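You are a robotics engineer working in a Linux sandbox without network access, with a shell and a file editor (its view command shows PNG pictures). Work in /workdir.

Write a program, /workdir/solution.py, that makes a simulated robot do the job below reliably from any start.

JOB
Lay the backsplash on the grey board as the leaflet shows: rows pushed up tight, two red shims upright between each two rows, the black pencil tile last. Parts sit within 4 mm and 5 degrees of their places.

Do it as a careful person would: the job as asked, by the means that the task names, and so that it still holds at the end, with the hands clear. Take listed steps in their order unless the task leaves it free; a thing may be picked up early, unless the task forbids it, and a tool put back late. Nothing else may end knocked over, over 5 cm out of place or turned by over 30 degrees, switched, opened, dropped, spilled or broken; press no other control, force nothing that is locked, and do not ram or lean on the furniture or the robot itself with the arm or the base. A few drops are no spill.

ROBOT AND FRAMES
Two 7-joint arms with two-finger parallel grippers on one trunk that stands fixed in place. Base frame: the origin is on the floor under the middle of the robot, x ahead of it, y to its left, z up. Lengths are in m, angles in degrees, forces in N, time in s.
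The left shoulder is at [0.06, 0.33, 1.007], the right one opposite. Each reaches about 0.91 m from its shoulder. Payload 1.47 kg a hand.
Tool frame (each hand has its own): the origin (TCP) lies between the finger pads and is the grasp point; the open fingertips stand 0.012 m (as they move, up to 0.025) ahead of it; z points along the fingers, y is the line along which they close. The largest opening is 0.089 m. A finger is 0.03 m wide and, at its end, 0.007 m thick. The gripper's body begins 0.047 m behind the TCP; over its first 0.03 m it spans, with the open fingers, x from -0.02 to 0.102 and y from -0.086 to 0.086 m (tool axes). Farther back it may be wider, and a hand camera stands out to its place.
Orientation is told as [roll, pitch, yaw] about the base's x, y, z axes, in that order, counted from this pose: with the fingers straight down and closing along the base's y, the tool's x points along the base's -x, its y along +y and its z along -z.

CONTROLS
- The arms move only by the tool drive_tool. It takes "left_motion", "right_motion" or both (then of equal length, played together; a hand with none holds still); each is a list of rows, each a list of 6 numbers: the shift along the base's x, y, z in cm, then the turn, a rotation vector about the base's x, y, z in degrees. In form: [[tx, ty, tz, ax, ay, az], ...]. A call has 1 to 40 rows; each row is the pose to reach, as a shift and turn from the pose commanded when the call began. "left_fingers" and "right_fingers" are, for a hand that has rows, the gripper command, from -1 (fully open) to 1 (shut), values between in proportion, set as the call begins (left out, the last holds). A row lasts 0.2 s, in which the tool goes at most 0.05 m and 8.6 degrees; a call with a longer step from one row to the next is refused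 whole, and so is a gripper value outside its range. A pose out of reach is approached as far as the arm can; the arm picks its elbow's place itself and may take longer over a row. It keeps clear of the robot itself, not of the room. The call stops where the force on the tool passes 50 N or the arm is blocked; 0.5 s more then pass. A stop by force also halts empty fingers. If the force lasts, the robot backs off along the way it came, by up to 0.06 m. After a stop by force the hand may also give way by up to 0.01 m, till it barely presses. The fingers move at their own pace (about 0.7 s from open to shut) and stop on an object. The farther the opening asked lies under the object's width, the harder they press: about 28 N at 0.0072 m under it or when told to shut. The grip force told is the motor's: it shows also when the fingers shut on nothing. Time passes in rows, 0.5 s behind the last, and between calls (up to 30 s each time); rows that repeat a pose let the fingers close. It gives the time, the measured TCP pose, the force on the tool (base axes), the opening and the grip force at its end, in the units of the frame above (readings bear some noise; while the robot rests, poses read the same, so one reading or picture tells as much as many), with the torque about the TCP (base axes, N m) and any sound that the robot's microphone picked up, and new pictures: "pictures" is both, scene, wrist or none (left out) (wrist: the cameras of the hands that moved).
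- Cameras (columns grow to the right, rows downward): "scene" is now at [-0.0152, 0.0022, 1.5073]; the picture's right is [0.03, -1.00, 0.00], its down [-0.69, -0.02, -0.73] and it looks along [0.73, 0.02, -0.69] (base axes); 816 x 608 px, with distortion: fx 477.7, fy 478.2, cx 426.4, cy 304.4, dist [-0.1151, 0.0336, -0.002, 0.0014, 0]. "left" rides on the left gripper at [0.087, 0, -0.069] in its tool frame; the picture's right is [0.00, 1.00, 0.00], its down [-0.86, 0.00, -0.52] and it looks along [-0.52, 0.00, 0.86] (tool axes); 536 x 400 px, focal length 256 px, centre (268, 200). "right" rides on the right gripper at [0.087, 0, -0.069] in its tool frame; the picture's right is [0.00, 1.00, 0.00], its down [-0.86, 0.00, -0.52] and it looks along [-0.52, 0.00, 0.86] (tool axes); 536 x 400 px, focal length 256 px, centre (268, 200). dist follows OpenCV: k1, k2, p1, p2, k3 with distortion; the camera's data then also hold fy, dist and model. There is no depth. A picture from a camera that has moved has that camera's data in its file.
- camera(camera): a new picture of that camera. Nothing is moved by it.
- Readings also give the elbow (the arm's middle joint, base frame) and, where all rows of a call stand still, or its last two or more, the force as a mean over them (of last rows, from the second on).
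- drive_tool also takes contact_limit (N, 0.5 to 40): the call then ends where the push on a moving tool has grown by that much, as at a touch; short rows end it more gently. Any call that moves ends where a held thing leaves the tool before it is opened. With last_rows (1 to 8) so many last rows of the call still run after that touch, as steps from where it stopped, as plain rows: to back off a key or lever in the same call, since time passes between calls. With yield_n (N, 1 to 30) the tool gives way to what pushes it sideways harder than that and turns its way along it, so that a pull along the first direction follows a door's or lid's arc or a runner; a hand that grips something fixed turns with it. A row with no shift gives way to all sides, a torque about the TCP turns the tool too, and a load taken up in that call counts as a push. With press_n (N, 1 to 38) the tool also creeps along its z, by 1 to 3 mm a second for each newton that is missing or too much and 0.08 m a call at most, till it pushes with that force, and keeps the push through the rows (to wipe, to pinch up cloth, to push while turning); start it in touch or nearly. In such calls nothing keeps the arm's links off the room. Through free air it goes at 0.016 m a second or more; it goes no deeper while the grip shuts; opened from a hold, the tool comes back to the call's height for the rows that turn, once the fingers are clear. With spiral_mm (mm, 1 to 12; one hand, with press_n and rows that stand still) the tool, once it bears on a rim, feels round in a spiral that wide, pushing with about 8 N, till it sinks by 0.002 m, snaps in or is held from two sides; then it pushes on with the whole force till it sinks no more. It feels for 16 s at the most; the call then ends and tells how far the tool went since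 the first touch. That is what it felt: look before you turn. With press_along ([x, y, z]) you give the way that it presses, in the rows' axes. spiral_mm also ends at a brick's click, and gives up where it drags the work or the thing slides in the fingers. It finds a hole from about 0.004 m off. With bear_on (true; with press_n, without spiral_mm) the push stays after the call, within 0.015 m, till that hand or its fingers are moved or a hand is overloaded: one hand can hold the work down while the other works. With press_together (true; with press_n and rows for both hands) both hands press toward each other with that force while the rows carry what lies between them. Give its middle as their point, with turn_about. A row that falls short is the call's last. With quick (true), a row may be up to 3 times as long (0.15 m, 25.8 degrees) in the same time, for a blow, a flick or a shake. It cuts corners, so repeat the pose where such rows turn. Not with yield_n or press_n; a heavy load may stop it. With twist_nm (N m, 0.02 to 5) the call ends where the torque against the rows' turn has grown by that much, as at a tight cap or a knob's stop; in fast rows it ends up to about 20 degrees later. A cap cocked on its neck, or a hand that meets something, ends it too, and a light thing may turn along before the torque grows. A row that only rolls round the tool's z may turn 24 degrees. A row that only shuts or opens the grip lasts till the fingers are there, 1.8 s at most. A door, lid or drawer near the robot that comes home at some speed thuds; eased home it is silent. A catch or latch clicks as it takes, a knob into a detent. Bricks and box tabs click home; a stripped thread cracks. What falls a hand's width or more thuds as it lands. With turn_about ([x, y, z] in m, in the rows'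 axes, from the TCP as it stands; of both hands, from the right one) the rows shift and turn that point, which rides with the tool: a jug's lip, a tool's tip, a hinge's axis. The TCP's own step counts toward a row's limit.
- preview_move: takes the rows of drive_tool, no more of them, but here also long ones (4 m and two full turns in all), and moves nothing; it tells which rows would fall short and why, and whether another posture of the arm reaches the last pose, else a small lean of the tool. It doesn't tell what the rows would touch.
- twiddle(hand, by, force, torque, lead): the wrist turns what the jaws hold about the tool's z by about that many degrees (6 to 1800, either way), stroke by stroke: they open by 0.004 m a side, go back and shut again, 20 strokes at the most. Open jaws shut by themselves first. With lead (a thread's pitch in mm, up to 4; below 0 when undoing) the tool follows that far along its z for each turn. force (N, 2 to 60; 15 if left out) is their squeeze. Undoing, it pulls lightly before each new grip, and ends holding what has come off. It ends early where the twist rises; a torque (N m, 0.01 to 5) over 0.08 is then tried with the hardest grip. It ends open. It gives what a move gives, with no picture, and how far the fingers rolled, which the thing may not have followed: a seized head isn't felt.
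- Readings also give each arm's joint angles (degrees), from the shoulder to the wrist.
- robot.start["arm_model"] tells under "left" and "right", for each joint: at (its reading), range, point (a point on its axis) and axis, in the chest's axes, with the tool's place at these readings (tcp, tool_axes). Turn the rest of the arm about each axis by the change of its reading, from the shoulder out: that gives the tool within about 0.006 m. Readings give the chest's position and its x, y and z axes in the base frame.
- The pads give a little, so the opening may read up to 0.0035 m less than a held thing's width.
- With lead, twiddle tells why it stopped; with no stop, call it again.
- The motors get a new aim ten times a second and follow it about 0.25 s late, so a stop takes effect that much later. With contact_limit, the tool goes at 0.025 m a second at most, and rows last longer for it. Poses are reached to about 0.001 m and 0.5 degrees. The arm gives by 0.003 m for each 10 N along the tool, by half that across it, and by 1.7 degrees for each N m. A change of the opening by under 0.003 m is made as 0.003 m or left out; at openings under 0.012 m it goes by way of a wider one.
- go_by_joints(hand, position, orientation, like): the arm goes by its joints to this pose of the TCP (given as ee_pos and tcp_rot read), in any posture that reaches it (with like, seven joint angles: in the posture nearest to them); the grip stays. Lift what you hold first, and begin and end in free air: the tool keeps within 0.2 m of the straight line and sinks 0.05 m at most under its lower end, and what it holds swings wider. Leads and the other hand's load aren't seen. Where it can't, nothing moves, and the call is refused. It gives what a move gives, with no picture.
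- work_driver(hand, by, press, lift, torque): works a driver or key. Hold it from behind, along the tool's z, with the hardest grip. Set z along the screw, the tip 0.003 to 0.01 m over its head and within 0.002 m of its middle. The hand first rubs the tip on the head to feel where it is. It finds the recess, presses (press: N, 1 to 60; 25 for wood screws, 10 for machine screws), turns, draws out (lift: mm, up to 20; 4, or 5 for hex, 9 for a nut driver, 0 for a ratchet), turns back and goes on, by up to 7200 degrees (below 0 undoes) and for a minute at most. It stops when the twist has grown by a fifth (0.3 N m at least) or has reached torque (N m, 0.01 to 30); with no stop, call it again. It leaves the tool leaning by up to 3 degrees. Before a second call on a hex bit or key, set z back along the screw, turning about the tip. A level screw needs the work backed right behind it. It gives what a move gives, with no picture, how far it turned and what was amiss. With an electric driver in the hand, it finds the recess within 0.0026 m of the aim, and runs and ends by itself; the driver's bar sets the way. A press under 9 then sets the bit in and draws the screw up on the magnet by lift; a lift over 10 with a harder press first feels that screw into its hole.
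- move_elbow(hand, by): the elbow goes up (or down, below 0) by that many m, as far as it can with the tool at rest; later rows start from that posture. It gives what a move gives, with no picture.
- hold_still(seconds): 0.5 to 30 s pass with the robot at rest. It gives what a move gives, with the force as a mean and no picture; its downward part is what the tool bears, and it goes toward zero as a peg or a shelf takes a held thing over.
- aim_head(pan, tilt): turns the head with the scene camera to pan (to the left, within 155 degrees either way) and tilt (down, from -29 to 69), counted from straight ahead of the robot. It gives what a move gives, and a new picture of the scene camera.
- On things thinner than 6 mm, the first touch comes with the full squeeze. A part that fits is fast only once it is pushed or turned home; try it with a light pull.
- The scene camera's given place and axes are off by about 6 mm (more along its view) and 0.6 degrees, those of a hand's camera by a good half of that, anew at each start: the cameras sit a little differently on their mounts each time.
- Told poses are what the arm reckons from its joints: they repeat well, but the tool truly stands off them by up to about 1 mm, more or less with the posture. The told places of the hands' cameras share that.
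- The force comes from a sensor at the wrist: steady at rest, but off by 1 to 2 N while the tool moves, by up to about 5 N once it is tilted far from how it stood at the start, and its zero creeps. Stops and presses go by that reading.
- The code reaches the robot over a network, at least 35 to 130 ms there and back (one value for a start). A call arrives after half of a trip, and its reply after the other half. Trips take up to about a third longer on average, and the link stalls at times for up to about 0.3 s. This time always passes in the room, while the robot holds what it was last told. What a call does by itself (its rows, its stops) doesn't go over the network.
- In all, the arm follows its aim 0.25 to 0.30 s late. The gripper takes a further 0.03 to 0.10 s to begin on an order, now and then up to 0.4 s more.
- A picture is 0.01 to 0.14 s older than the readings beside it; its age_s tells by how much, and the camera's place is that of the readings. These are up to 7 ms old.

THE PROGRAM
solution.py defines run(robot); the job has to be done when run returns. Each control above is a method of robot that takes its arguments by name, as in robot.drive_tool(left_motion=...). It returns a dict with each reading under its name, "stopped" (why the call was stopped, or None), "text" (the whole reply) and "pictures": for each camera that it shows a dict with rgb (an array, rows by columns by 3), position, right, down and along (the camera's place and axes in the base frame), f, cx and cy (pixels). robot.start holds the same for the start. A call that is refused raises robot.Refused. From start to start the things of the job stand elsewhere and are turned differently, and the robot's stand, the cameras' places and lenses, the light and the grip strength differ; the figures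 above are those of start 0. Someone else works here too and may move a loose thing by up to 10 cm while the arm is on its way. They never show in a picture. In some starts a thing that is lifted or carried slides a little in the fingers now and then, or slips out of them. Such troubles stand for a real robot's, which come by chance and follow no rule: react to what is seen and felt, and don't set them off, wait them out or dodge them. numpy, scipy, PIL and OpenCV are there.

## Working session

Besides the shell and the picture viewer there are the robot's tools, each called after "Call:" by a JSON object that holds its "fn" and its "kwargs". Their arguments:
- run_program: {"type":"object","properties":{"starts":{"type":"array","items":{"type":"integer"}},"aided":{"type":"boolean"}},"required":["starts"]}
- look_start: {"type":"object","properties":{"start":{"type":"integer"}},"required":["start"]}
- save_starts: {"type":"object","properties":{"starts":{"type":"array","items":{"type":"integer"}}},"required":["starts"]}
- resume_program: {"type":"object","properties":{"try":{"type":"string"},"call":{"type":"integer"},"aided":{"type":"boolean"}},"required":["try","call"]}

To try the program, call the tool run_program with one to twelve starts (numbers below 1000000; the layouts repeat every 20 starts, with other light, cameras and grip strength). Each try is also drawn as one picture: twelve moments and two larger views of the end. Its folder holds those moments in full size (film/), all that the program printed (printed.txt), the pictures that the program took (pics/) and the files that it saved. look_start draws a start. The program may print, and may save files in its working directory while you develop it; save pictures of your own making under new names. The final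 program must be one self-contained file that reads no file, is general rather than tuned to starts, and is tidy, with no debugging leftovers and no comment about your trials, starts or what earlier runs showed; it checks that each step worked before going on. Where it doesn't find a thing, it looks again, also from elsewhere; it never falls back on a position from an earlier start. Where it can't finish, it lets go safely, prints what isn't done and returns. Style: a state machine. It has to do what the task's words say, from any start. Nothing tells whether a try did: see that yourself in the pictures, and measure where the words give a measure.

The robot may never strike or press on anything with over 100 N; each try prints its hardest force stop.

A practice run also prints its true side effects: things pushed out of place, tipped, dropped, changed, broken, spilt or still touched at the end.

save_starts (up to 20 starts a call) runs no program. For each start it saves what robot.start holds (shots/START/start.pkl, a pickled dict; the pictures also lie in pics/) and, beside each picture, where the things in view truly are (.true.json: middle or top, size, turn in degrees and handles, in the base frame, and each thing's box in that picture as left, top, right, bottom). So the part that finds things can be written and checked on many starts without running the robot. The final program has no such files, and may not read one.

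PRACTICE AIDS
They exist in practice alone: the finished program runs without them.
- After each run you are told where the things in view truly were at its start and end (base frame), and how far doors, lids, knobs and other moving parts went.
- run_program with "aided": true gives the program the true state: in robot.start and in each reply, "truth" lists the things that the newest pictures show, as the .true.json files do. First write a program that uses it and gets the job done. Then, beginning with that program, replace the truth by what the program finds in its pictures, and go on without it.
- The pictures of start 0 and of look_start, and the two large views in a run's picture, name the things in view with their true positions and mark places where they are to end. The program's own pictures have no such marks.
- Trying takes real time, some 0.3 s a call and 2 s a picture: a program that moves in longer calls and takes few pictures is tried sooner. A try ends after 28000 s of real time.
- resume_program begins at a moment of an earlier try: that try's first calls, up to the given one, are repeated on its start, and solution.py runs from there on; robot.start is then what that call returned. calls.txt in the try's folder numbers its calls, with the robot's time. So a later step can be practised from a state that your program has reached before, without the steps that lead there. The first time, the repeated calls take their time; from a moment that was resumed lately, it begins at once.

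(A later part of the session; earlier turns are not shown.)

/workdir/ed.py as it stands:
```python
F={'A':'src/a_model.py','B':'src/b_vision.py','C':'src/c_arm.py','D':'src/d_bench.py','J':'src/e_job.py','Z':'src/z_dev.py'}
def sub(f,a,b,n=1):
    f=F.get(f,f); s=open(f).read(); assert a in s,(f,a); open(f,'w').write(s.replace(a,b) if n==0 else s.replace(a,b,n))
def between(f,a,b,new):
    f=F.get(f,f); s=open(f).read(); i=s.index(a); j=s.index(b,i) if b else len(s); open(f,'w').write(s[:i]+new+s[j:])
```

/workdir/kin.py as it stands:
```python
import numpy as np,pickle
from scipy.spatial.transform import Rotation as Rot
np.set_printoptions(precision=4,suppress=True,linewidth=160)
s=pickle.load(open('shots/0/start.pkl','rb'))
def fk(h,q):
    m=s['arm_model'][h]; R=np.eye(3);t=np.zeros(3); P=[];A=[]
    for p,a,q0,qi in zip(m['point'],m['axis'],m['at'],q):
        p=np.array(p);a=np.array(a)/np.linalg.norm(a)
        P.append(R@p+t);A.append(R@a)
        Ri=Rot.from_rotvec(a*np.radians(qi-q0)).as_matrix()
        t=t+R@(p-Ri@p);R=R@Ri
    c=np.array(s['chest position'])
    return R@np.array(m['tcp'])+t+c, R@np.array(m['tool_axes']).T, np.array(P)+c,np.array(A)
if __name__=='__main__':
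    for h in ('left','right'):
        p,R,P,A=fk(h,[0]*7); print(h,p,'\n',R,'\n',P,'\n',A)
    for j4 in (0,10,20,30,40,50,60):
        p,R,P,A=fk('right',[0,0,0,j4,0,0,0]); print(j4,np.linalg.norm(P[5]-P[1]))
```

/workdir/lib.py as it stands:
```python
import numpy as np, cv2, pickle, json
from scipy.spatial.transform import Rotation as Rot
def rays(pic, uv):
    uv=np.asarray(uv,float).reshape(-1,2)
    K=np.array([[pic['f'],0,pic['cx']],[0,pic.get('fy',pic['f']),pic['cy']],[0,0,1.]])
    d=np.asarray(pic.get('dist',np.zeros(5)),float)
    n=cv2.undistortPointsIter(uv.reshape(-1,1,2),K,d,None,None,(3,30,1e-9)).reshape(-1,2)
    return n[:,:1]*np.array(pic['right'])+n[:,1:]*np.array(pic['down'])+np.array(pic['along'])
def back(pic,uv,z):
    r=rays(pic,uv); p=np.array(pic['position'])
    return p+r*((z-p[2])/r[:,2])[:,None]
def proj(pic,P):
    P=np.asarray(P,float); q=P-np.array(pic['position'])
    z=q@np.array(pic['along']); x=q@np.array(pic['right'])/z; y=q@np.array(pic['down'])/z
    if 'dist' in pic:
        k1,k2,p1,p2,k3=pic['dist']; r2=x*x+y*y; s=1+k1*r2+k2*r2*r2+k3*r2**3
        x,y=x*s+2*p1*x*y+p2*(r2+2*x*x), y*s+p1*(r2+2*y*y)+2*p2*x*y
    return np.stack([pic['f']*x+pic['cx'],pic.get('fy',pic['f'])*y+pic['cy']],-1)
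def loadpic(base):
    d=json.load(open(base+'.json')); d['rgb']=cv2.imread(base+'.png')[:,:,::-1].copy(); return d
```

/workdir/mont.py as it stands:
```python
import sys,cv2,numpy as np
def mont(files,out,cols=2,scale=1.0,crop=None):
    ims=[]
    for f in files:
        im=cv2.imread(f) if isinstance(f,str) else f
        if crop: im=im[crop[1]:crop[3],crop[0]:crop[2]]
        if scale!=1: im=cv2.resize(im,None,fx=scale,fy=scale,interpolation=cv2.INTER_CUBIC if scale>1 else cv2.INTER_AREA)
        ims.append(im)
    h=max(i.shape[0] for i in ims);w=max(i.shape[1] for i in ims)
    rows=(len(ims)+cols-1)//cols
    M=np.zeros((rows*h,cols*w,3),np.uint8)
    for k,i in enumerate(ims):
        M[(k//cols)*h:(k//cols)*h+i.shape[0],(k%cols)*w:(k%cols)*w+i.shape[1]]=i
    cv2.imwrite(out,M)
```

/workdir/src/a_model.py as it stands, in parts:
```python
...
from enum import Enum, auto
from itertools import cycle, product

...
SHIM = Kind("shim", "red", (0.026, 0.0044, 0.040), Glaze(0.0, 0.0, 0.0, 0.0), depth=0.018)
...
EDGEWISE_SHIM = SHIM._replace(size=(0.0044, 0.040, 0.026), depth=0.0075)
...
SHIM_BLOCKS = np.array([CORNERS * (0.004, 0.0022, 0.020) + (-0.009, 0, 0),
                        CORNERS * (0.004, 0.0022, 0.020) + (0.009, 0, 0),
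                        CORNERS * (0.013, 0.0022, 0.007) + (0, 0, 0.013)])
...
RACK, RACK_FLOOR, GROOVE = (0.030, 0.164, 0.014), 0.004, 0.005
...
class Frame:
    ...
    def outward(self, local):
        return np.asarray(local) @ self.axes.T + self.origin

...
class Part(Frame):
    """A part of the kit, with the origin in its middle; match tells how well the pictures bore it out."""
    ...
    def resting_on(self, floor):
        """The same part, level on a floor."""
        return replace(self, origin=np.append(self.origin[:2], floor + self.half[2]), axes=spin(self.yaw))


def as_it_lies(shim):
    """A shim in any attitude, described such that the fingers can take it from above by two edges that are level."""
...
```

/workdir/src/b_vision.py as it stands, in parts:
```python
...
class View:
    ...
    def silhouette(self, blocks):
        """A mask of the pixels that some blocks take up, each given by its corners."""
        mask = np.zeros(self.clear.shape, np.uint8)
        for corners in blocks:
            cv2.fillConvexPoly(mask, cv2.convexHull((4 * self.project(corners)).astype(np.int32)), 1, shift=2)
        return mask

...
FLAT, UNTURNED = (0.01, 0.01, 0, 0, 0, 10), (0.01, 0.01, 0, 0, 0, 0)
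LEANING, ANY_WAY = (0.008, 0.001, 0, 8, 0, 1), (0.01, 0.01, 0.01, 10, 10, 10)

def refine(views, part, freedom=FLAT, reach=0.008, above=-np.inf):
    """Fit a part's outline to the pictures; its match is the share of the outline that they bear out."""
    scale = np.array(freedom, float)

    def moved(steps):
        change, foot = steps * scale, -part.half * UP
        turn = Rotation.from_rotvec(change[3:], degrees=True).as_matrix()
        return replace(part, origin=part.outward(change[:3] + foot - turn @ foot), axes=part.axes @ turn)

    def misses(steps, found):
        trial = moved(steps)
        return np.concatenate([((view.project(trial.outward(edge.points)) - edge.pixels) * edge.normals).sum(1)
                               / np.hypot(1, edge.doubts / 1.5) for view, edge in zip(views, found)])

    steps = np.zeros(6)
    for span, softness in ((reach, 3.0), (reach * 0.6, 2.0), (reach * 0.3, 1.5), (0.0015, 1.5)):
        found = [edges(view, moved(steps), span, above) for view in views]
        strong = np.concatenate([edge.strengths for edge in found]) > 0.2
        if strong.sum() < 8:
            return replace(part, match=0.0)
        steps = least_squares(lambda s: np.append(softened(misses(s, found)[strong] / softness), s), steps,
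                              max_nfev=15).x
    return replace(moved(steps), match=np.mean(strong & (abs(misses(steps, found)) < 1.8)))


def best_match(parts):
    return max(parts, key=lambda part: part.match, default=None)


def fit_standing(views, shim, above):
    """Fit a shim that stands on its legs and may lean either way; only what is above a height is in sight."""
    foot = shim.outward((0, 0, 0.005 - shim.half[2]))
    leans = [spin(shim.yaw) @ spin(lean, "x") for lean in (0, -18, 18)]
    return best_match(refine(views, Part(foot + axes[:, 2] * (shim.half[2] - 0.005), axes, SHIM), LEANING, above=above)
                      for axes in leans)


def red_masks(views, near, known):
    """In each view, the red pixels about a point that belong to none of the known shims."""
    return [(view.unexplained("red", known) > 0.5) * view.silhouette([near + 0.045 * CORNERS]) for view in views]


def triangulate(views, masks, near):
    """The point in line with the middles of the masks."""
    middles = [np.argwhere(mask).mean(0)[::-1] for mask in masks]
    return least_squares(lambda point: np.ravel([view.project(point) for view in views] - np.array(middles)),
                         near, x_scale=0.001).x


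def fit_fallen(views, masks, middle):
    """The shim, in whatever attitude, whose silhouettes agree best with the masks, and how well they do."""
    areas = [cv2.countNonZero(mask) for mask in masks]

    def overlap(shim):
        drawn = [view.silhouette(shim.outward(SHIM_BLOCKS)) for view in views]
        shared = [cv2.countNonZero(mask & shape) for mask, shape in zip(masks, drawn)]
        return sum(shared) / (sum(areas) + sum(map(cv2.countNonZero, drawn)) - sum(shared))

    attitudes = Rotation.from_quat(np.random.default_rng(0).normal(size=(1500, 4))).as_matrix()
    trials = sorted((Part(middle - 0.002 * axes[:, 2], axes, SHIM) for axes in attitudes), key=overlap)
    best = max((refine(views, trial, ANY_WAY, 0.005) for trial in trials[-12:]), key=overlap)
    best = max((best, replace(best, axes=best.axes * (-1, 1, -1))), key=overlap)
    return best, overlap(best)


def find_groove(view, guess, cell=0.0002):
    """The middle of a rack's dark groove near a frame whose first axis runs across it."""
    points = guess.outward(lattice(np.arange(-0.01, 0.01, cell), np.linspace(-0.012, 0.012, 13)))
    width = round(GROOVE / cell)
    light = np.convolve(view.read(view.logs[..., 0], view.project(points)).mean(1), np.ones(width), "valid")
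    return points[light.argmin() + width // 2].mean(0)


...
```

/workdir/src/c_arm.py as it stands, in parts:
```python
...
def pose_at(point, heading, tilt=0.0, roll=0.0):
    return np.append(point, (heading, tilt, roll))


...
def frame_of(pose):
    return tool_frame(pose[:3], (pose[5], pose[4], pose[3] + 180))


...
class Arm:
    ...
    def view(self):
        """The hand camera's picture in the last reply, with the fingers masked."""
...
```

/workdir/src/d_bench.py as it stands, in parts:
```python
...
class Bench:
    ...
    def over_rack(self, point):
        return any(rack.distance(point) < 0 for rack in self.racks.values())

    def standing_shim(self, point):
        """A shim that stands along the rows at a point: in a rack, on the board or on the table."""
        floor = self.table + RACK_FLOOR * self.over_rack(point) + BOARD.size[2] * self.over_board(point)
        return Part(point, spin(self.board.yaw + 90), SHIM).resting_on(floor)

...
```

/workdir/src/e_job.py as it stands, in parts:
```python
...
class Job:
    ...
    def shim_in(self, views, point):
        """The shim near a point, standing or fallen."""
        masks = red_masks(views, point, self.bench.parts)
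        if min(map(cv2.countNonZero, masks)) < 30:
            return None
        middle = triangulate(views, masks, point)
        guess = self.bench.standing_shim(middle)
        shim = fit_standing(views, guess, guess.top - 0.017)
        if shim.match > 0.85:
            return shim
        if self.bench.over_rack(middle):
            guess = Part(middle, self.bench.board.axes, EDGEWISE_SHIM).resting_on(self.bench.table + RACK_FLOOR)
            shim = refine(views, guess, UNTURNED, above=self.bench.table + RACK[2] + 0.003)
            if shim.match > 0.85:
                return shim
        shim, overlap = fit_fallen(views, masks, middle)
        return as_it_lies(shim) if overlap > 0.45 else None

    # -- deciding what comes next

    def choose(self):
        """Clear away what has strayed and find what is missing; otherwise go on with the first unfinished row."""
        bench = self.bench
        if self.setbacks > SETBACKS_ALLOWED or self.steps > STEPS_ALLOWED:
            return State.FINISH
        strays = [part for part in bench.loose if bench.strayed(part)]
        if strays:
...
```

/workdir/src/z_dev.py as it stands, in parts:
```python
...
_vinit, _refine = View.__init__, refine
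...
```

```bash
cd /workdir && cat > t_ik2.py <<'E'
from rp import *
import kin
m=kin.s['arm_model']['left']; rng=np.array(m['range'])
def ik(q,pose):
    T=frame_of(pose)
    for it in range(40):
        p,R,P,A=kin.fk('left',q)
        e=np.append(T.origin-p,Rotation.from_matrix(T.axes@R.T).as_rotvec())
        if np.linalg.norm(e)<1e-4: break
        J=np.vstack([np.cross(A,p-P).T,A.T])
        d=np.degrees(J.T@np.linalg.solve(J@J.T+1e-4*np.eye(6),e)); d*=min(1,30/abs(d).max())
        q=np.clip(q+d,rng[:,0]+4,rng[:,1]-4)
    return q,np.linalg.norm(e),P
if __name__=='__main__':
  for q in ([-4,65,47,124,31,-83,-39],[-87,71,75,137,16,-2,-102],[-13,37,27,104,-49,58,-47]): print(kin.fk('left',q)[2][[2,3,4,6]].round(2).tolist())
  for heading in (-45,-20,0,20,45):
    for x,y in ((0.42,0.15),(0.42,0.33),(0.42,0.5),(0.52,0.15),(0.52,0.33),(0.52,0.5),(0.67,0.33)):
        out=[]
        for q0 in ([-4,65,47,124,31,-83,-39],[20,50,0,140,0,-70,0],[-30,20,-20,140,-150,80,120],[30,20,20,140,150,80,-120]):
            q,e,P=ik(np.array(q0,float),pose_at((x,y,0.79),heading,65))
            out.append('%s el%s'%(q.round().astype(int),P[3].round(2)) if e<1e-3 else '-')
        print(heading,x,y,*out)
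E
python3 t_ik2.py
```

```text
[[0.32, 0.35, 1.13], [0.34, 0.31, 1.1], [0.34, 0.07, 0.84], [0.45, 0.12, 0.85]]
[[0.07, 0.61, 1.1], [0.13, 0.61, 1.09], [0.4, 0.43, 0.95], [0.51, 0.43, 0.9]]
[[0.23, 0.37, 1.24], [0.27, 0.36, 1.21], [0.55, 0.25, 1.02], [0.61, 0.25, 0.91]]
-45 0.42 0.15 [-29  52  28 163 -34 -72 -40] el[0.3  0.43 1.15] [ 16  48  -9 159 -34 -90 -10] el[0.3  0.27 1.17] - -
-45 0.42 0.33 [-61  46  13 150 -87 -55 -17] el[0.19 0.54 1.17] [ -9  52 -29 148 -74 -91  -9] el[0.31 0.39 1.15] [  72  -75 -121  138 -171  -15   60] el[0.01 0.62 1.06] [ -14   12  -17  158  101   66 -168] el[0.16 0.37 1.28]
-45 0.42 0.5 [ -70   53    8  116 -117  -64   15] el[0.16 0.58 1.14] [-33  58 -30 118 -95 -91   5] el[0.27 0.5  1.12] [  75  -73 -125  109 -171  -43   61] el[0.03 0.62 1.06] [ -29   26  -27  136   78   80 -162] el[0.2  0.43 1.25]
-45 0.52 0.15 [-37  54  36 147 -36 -54 -35] el[0.29 0.46 1.15] [  9  46  -8 142 -41 -75  -1] el[0.3  0.3  1.17] - [  14   19   -4  144  139   53 -167] el[0.2  0.3  1.27]
-45 0.52 0.33 [-69  56  33 133 -91 -38  -3] el[0.18 0.57 1.14] [-10  51 -22 130 -71 -81   7] el[0.31 0.39 1.15] - [  -6   21  -15  142  107   64 -160] el[0.21 0.36 1.26]
-45 0.52 0.5 [ -67   61   20   98 -121  -57   31] el[0.19 0.58 1.11] [-28  63 -28 100 -87 -88  21] el[0.3  0.48 1.1 ] - [ -21   33  -24  124   87   78 -154] el[0.24 0.42 1.23]
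-45 0.67 0.33 [-80  94  68 115 -64  10 -42] el[0.16 0.61 0.96] [-16  61 -10  93 -77 -65  31] el[0.33 0.42 1.1 ] [ -62   82   62   84 -171  -25   81] el[0.24 0.57 1.02] [  -3   37  -13  114  108   59 -146] el[0.28 0.35 1.21]
-20 0.42 0.15 - - - -
-20 0.42 0.33 [-45  50  13 167 -42 -82 -36] el[0.25 0.5  1.15] - - -
-20 0.42 0.5 [-72  45   6 143 -83 -62 -10] el[0.14 0.56 1.18] [-29  53 -31 141 -70 -91  -1] el[0.28 0.48 1.15] - [ -24   16  -28  153  104   68 -164] el[0.17 0.4  1.27]
-20 0.52 0.15 [-18  57  41 148   3 -80 -36] el[0.33 0.38 1.13] [ 22  45   1 149   2 -79   0] el[0.29 0.24 1.18] - -
-20 0.52 0.33 [-49  49  27 153 -34 -66 -31] el[0.24 0.51 1.16] [ -1  47 -16 149 -35 -84   2] el[0.31 0.35 1.17] - [  -4   15   -7  152  144   55 -170] el[0.18 0.34 1.28]
-20 0.52 0.5 [-76  52  24 132 -76 -47  -6] el[0.15 0.58 1.15] [-21  54 -28 128 -62 -83  13] el[0.3  0.45 1.14] - [ -21   23  -17  139  114   62 -158] el[0.2  0.4  1.26]
-20 0.67 0.33 [-47  59  38 127 -27 -45 -31] el[0.27 0.51 1.12] [ -5  51 -10 120 -37 -62  13] el[0.32 0.36 1.15] - [   1   32   -7  122  143   44 -159] el[0.26 0.33 1.23]
0 0.42 0.15 - [ 35  48  17 155  47 -89   7] el[0.26 0.17 1.16] [  25   10   19  160 -131   61  170] el[0.15 0.27 1.29] -
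0 0.42 0.33 - - - -
0 0.42 0.5 [-63  46   8 159 -48 -75 -24] el[0.18 0.55 1.17] - - [ -25   10  -18  162  133   60 -170] el[0.14 0.39 1.29]
0 0.52 0.15 - [ 31  46   8 143  38 -76   0] el[0.27 0.2  1.17] [  15   19   16  146 -143   54  165] el[0.19 0.28 1.27] -
0 0.52 0.33 [-35  54  33 154   0 -85 -30] el[0.29 0.46 1.14] [  8  46  -7 154   0 -85   6] el[0.31 0.3  1.17] - -
0 0.52 0.5 [-62  48  23 147 -34 -64 -23] el[0.2  0.54 1.17] [-15  49 -22 143 -34 -82   9] el[0.3  0.42 1.16] - [ -15   18  -14  146  145   54 -166] el[0.19 0.38 1.27]
0 0.67 0.33 [-32  58  38 127   6 -62 -35] el[0.31 0.45 1.13] [  7  49  -7 128  -1 -61   6] el[0.31 0.31 1.16] - -
20 0.42 0.15 [ 30  54  31 139  71 -91   0] el[0.27 0.18 1.14] [ 40  49  22 140  75 -83   3] el[0.24 0.15 1.16] [  25   17   28  151 -103   69  164] el[0.17 0.25 1.27] -
20 0.42 0.33 - - - -
20 0.42 0.5 - - - -
20 0.52 0.15 [ 13  60  38 125  58 -91 -19] el[0.32 0.24 1.12] [ 39  49  12 128  69 -72  -7] el[0.25 0.16 1.16] [  21   24   19  138 -113   63  158] el[0.21 0.26 1.25] -
20 0.52 0.33 - [ 17  45   2 150  36 -78   8] el[0.29 0.26 1.18] [   4   15    7  152 -144   55  170] el[0.18 0.32 1.28] -
20 0.52 0.5 [-50  51  29 149   0 -79 -24] el[0.25 0.51 1.16] [ -6  47 -15 149  -1 -80  12] el[0.31 0.37 1.17] - -
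20 0.67 0.33 [-21  63  41 117  32 -75 -38] el[0.33 0.4  1.11] [ 18  50  -4 122  36 -57  -2] el[0.31 0.25 1.15] [  -1   32    7  122 -143   44  159] el[0.26 0.33 1.23] -
45 0.42 0.15 [ 35  59  30 116  96 -91  -7] el[0.27 0.15 1.12] [ 43  55  21 115 101 -84  -8] el[0.24 0.13 1.13] [ 30  27  27 135 -78  80 161] el[0.2  0.22 1.25] [-75 -74 125 107 171 -45 -61] el[0.03 0.04 1.06]
45 0.42 0.33 [  9  52  29 148  74 -91   9] el[0.31 0.27 1.15] [ 24  47  17 149  78 -80  13] el[0.28 0.22 1.17] [  14   12   17  158 -100   66  168] el[0.16 0.29 1.28] [-72 -75 121 138 171 -15 -60] el[0.01 0.04 1.06]
45 0.42 0.5 - [  3  47  -4 161  38 -84  21] el[0.31 0.32 1.17] - -
45 0.52 0.15 [ 26  65  31  98  85 -91 -23] el[0.3  0.18 1.09] [ 42  60  11  98  99 -77 -23] el[0.26 0.14 1.11] [ 22  34  25 122 -87  79 153] el[0.24 0.23 1.22] -
45 0.52 0.33 [ -3  57  34 129  65 -91 -12] el[0.33 0.32 1.13] [ 25  48   7 131  76 -70  -3] el[0.29 0.22 1.16] [   6   21   15  142 -107   64  160] el[0.21 0.3  1.26] -
45 0.52 0.5 [-37  57  37 138  37 -90 -21] el[0.29 0.47 1.13] [  6  45  -5 143  44 -69   9] el[0.3  0.31 1.18] [ -12   19    4  145 -137   53  167] el[0.2  0.36 1.27] -
45 0.67 0.33 [ -7  72  43  90  56 -85 -42] el[0.35 0.33 1.06] [ 28  60  -5  94  86 -55 -28] el[0.31 0.2  1.11] [   3   37   13  114 -108   59  146] el[0.28 0.31 1.21] [ 62  82 -62  84 171 -25 -81] el[0.24 0.09 1.02]
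```

```bash
cd /workdir && cat > /tmp/t.py <<'E'
import sys; sys.path.insert(0,'/workdir')
from t_ik2 import *
home=np.array([-20,-45,0,145,0,80,-20.])
for x,y,hd in ((0.587,0.34,0),(0.587,0.14,0),(0.587,0.46,0),(0.737,0.14,0),(0.737,0.46,0),(0.52,0.33,0),(0.5,0.55,25)):
    q,e,P=ik(np.array([-4,65,47,124,31,-83,-39.]),pose_at((x,y,0.79),hd,65))
    q2,e2,P=ik(q,pose_at((x,y,0.90),hd,65))
    print(x,y,q.round(),q2.round(),round(e,4),round(e2,4))
    print('   ',[ (kin.fk('left',q2+(home-q2)*s)[0]).round(2).tolist() for s in np.linspace(0,1,7)])
E
python3 /tmp/t.py
```

```text
0.587 0.34 [-36.  54.  36. 143.   1. -73. -31.] [-46.  28.  48. 152.   9. -58. -24.] 0.0 0.0
    [[0.59, 0.34, 0.9], [0.59, 0.35, 0.88], [0.57, 0.38, 0.88], [0.53, 0.41, 0.91], [0.47, 0.43, 0.94], [0.39, 0.43, 0.98], [0.3, 0.42, 1.02]]
0.587 0.14 [ -7.  64.  46. 127.  29. -83. -38.] [-14.  46.  59. 133.  43. -75. -43.] 0.0 0.0
    [[0.59, 0.14, 0.9], [0.62, 0.14, 0.91], [0.62, 0.18, 0.92], [0.6, 0.24, 0.94], [0.53, 0.31, 0.97], [0.43, 0.38, 1.0], [0.3, 0.42, 1.02]]
0.587 0.46 [-54.  51.  30. 141. -20. -61. -27.] [-63.  28.  40. 148. -20. -49. -14.] 0.0 0.0
    [[0.59, 0.46, 0.9], [0.57, 0.47, 0.88], [0.54, 0.5, 0.88], [0.5, 0.51, 0.91], [0.44, 0.5, 0.95], [0.38, 0.47, 0.99], [0.3, 0.42, 1.02]]
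0.737 0.14 [ -3.  69.  42.  96.  31. -61. -49.] [ -6.  53.  47. 101.  44. -56. -56.] 0.0 0.0
    [[0.74, 0.14, 0.9], [0.75, 0.13, 0.96], [0.72, 0.16, 1.0], [0.66, 0.23, 1.01], [0.57, 0.31, 1.02], [0.44, 0.38, 1.03], [0.3, 0.42, 1.02]]
0.737 0.46 [-44.  62.  36. 111. -10. -43. -32.] [-48.  44.  41. 118.  -4. -35. -28.] 0.0 0.0
    [[0.74, 0.46, 0.9], [0.71, 0.44, 0.9], [0.65, 0.45, 0.92], [0.58, 0.46, 0.95], [0.49, 0.46, 0.98], [0.4, 0.45, 1.01], [0.3, 0.42, 1.02]]
0.52 0.33 [-35.  54.  33. 154.  -0. -85. -30.] [-47.  22.  50. 165.   9. -66. -18.] 0.0 0.0
    [[0.52, 0.33, 0.9], [0.53, 0.35, 0.87], [0.52, 0.38, 0.87], [0.5, 0.41, 0.89], [0.45, 0.43, 0.93], [0.39, 0.43, 0.98], [0.3, 0.42, 1.02]]
0.5 0.55 [-54.  50.  26. 149.  -2. -78. -22.] [-62.  21.  36. 159.   3. -61. -13.] 0.0 0.0
    [[0.5, 0.55, 0.9], [0.51, 0.54, 0.89], [0.5, 0.53, 0.89], [0.48, 0.52, 0.91], [0.44, 0.49, 0.95], [0.38, 0.46, 0.98], [0.3, 0.42, 1.02]]
```

```bash
cd /workdir && python3 - <<'E'
from ed import *
sub('B','''def refine(views, part, freedom=FLAT, reach=0.008, above=-np.inf):''','''def refine(views, part, freedom=FLAT, reach=0.008, above=-np.inf, start=(0, 0, 0, 0, 0, 0)):''')
sub('B','''    steps = np.zeros(6)
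    for span''','''    steps = np.array(start, float)
    for span''')
between('B','def fit_standing','def red_masks','''def fit_standing(views, shim, above):
    """Fit an upright shim that may lean either way; only what is above a height is in sight."""
    return best_match(refine(views, shim, LEANING, above=above, start=(0, 0, 0, lean, 0, 0)) for lean in (0, -2, 2))


''')
between('B','def fit_fallen','def find_groove','''def overlap(views, masks, shim):
    """How well a shim's silhouettes agree with the masks, from 0 to 1."""
    drawn = [view.silhouette(shim.outward(SHIM_BLOCKS)) for view in views]
    shared = sum(cv2.countNonZero(mask & shape) for mask, shape in zip(masks, drawn))
    return shared / (sum(map(cv2.countNonZero, masks + drawn)) - shared)


def fit_fallen(views, masks, middle):
    """The shim, in whatever attitude, that agrees best with the masks."""
    agreement = partial(overlap, views, masks)
    attitudes = Rotation.from_quat(np.random.default_rng(0).normal(size=(1500, 4))).as_matrix()
    trials = sorted((Part(middle - 0.002 * axes[:, 2], axes, SHIM) for axes in attitudes), key=agreement)
    return max((refine(views, trial, ANY_WAY, 0.005) for trial in trials[-12:]), key=agreement)


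''')
sub('A','from itertools import','from functools import partial\nfrom itertools import')
between('J','        middle = triangulate(views, masks, point)','    # -- deciding what','''        middle, agreement = triangulate(views, masks, point), partial(overlap, views, masks)
        guess = bench.standing_shim(middle)
        shim = fit_standing(views, guess, guess.top - 0.017)
        if shim.match < 0.85 and bench.over_rack(middle):
            guess = Part(middle, bench.board.axes, EDGEWISE_SHIM).resting_on(bench.table + RACK_FLOOR)
            edgewise = refine(views, guess, UNTURNED, above=bench.table + RACK[2] + 0.003)
            if edgewise.match > 0.85:
                return edgewise
        if shim.match < 0.85:
            shim = fit_fallen(views, masks, middle)
        shim = max((shim, replace(shim, axes=shim.axes * (-1, 1, -1))), key=agreement)
        return as_it_lies(shim) if agreement(shim) > 0.45 else None

''')
sub('J','''        """The shim near a point, standing or fallen."""
        masks = red_masks(views, point, self.bench.parts)
''','''        """The shim near a point, on its legs, on its head or fallen."""
        bench, masks = self.bench, red_masks(views, point, self.bench.parts)
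''')
sub('Z','''def refine(views, part, freedom=FLAT, reach=0.008, above=-np.inf):
    r = _refine(views, part, freedom, reach, above)''','''def refine(views, part, freedom=FLAT, reach=0.008, above=-np.inf, start=(0,) * 6):
    r = _refine(views, part, freedom, reach, above, start)''')
E
cat t_re.py; cat t_chk2.py
```

```text
from rp import *
import collections
from multiprocessing import Pool
KINDS.update({k.name+str(k.size):k for k in UPTURNED})
def one(r):
    R=Run(r); out=[]; cache={}
    for f in R.fits:
        if f['kind'] not in KINDS or any(n not in R.file for n in f['views']) or f['out'][2]<0.6 or f['state']=='survey': continue
        if f['kind']=='shim' and (f['state']!='approach' or f['above']<0): continue
        if len(cache)>6: cache.clear()
        vs=[cache[n] if n in cache else cache.setdefault(n,R.view(n)) for n in f['views']]
        q=refine(vs,R.part(f),f['freedom'],f['reach'],f['above'])
        out.append((f['state'],f['kind'],np.linalg.norm(q.origin-f['out'][0])*1000,np.degrees(Rotation.from_matrix(q.axes.T@f['out'][1]).magnitude()),q.match-f['out'][2],r,f['views'][0]))
    return out
with Pool(6) as p: res=sum(p.map(one,sys.argv[1:]),[])
for st in sorted({r[0] for r in res}):
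    a=np.array([r[2:5] for r in res if r[0]==st]); print(st,len(a),'shift p95 %.2f max %.1f'%(np.percentile(a[:,0],95),a[:,0].max()),'ang p95 %.2f max %.1f'%(np.percentile(a[:,1],95),a[:,1].max()),'dmatch min %.2f mean %.3f'%(a[:,2].min(),a[:,2].mean()))
for r in sorted(res,key=lambda r:r[4])[:6]: print(r)
from rp import *
import rp, itertools
rows=[]
data=[]
for d in sorted(glob.glob('runs/01[256]_*')):
    R=Run(d); b=Bench(R.board); seen=set()
    pairs=[]
    for f in R.fits:
        if f['state']=='check' and f['kind']=='shim' and tuple(f['views']) not in pairs: pairs.append(tuple(f['views']))
    for p in pairs[:2]+pairs[2:][-2:]:
        if len(p)<2 or p[0] not in R.file or p[1] not in R.file: continue
        T=[t for t in R.rec['views'][p[0]]['truth'] if 'shim' in t['name']]
        for s in b.slots:
            if s.kind is SHIM and any(f['views']==list(p) and f['kind']=='shim' and np.linalg.norm(f['origin']-b.target(s).origin)<0.015 for f in R.fits):
                t=[t for t in T if np.linalg.norm(np.array(t['centre'])-b.target(s).origin)<0.012]
                data.append((d,p,s.row,s.v,t[0]['tilt'] if t else 0,(R.board.inward(t[0]['centre'])[1]-s.v)*1000 if t else np.nan,R,b,s))
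print(len(data))
cache={}
for name,which,free in (('both',(0,1),(0.008,0.002,0,6,0,0.3)),('far',(0,),(0.008,0.001,0,8,0,0.3)),('far.5',(0,),(0.008,0.0005,0,8,0,0.3))):
    rp.LEANING=free; fit_standing.__globals__['LEANING']=free
    out=[]
    for d,p,row,v,tilt,tv,R,b,s in data:
        vs=[cache.setdefault((d,p[k]),None) or cache.__setitem__((d,p[k]),R.view(p[k])) or cache[(d,p[k])] for k in which]
        r=fit_standing(vs,b.target(s),b.board.origin[2]+0.013)
        lean=np.degrees(np.arcsin(r.axes[:,2]@b.board.axes[:,0]))
        out.append((int(d[5:8]),row,tilt,lean,b.error(s,r)[1]*1000,r.match,b.error(s,r)[0]*1000))
    o=np.array(out)
    for run in ((15,),(16,)):
        m=np.isin(o[:,0],run)&(o[:,2]<2)
        print(name,run,m.sum(),'lean mean %.1f sd %.1f max %.1f'%(o[m,3].mean(),o[m,3].std(),abs(o[m,3]).max()),'v sd %.2f max %.1f'%(o[m,4].std(),abs(o[m,4]).max()),'match min %.2f'%o[m,5].min(), [round(o[m&(o[:,1]==k),3].mean(),1) for k in (1,2,3) if (m&(o[:,1]==k)).any()])
    print('  leaning:',o[o[:,2]>=2][:,2:6].round(1).tolist())
```

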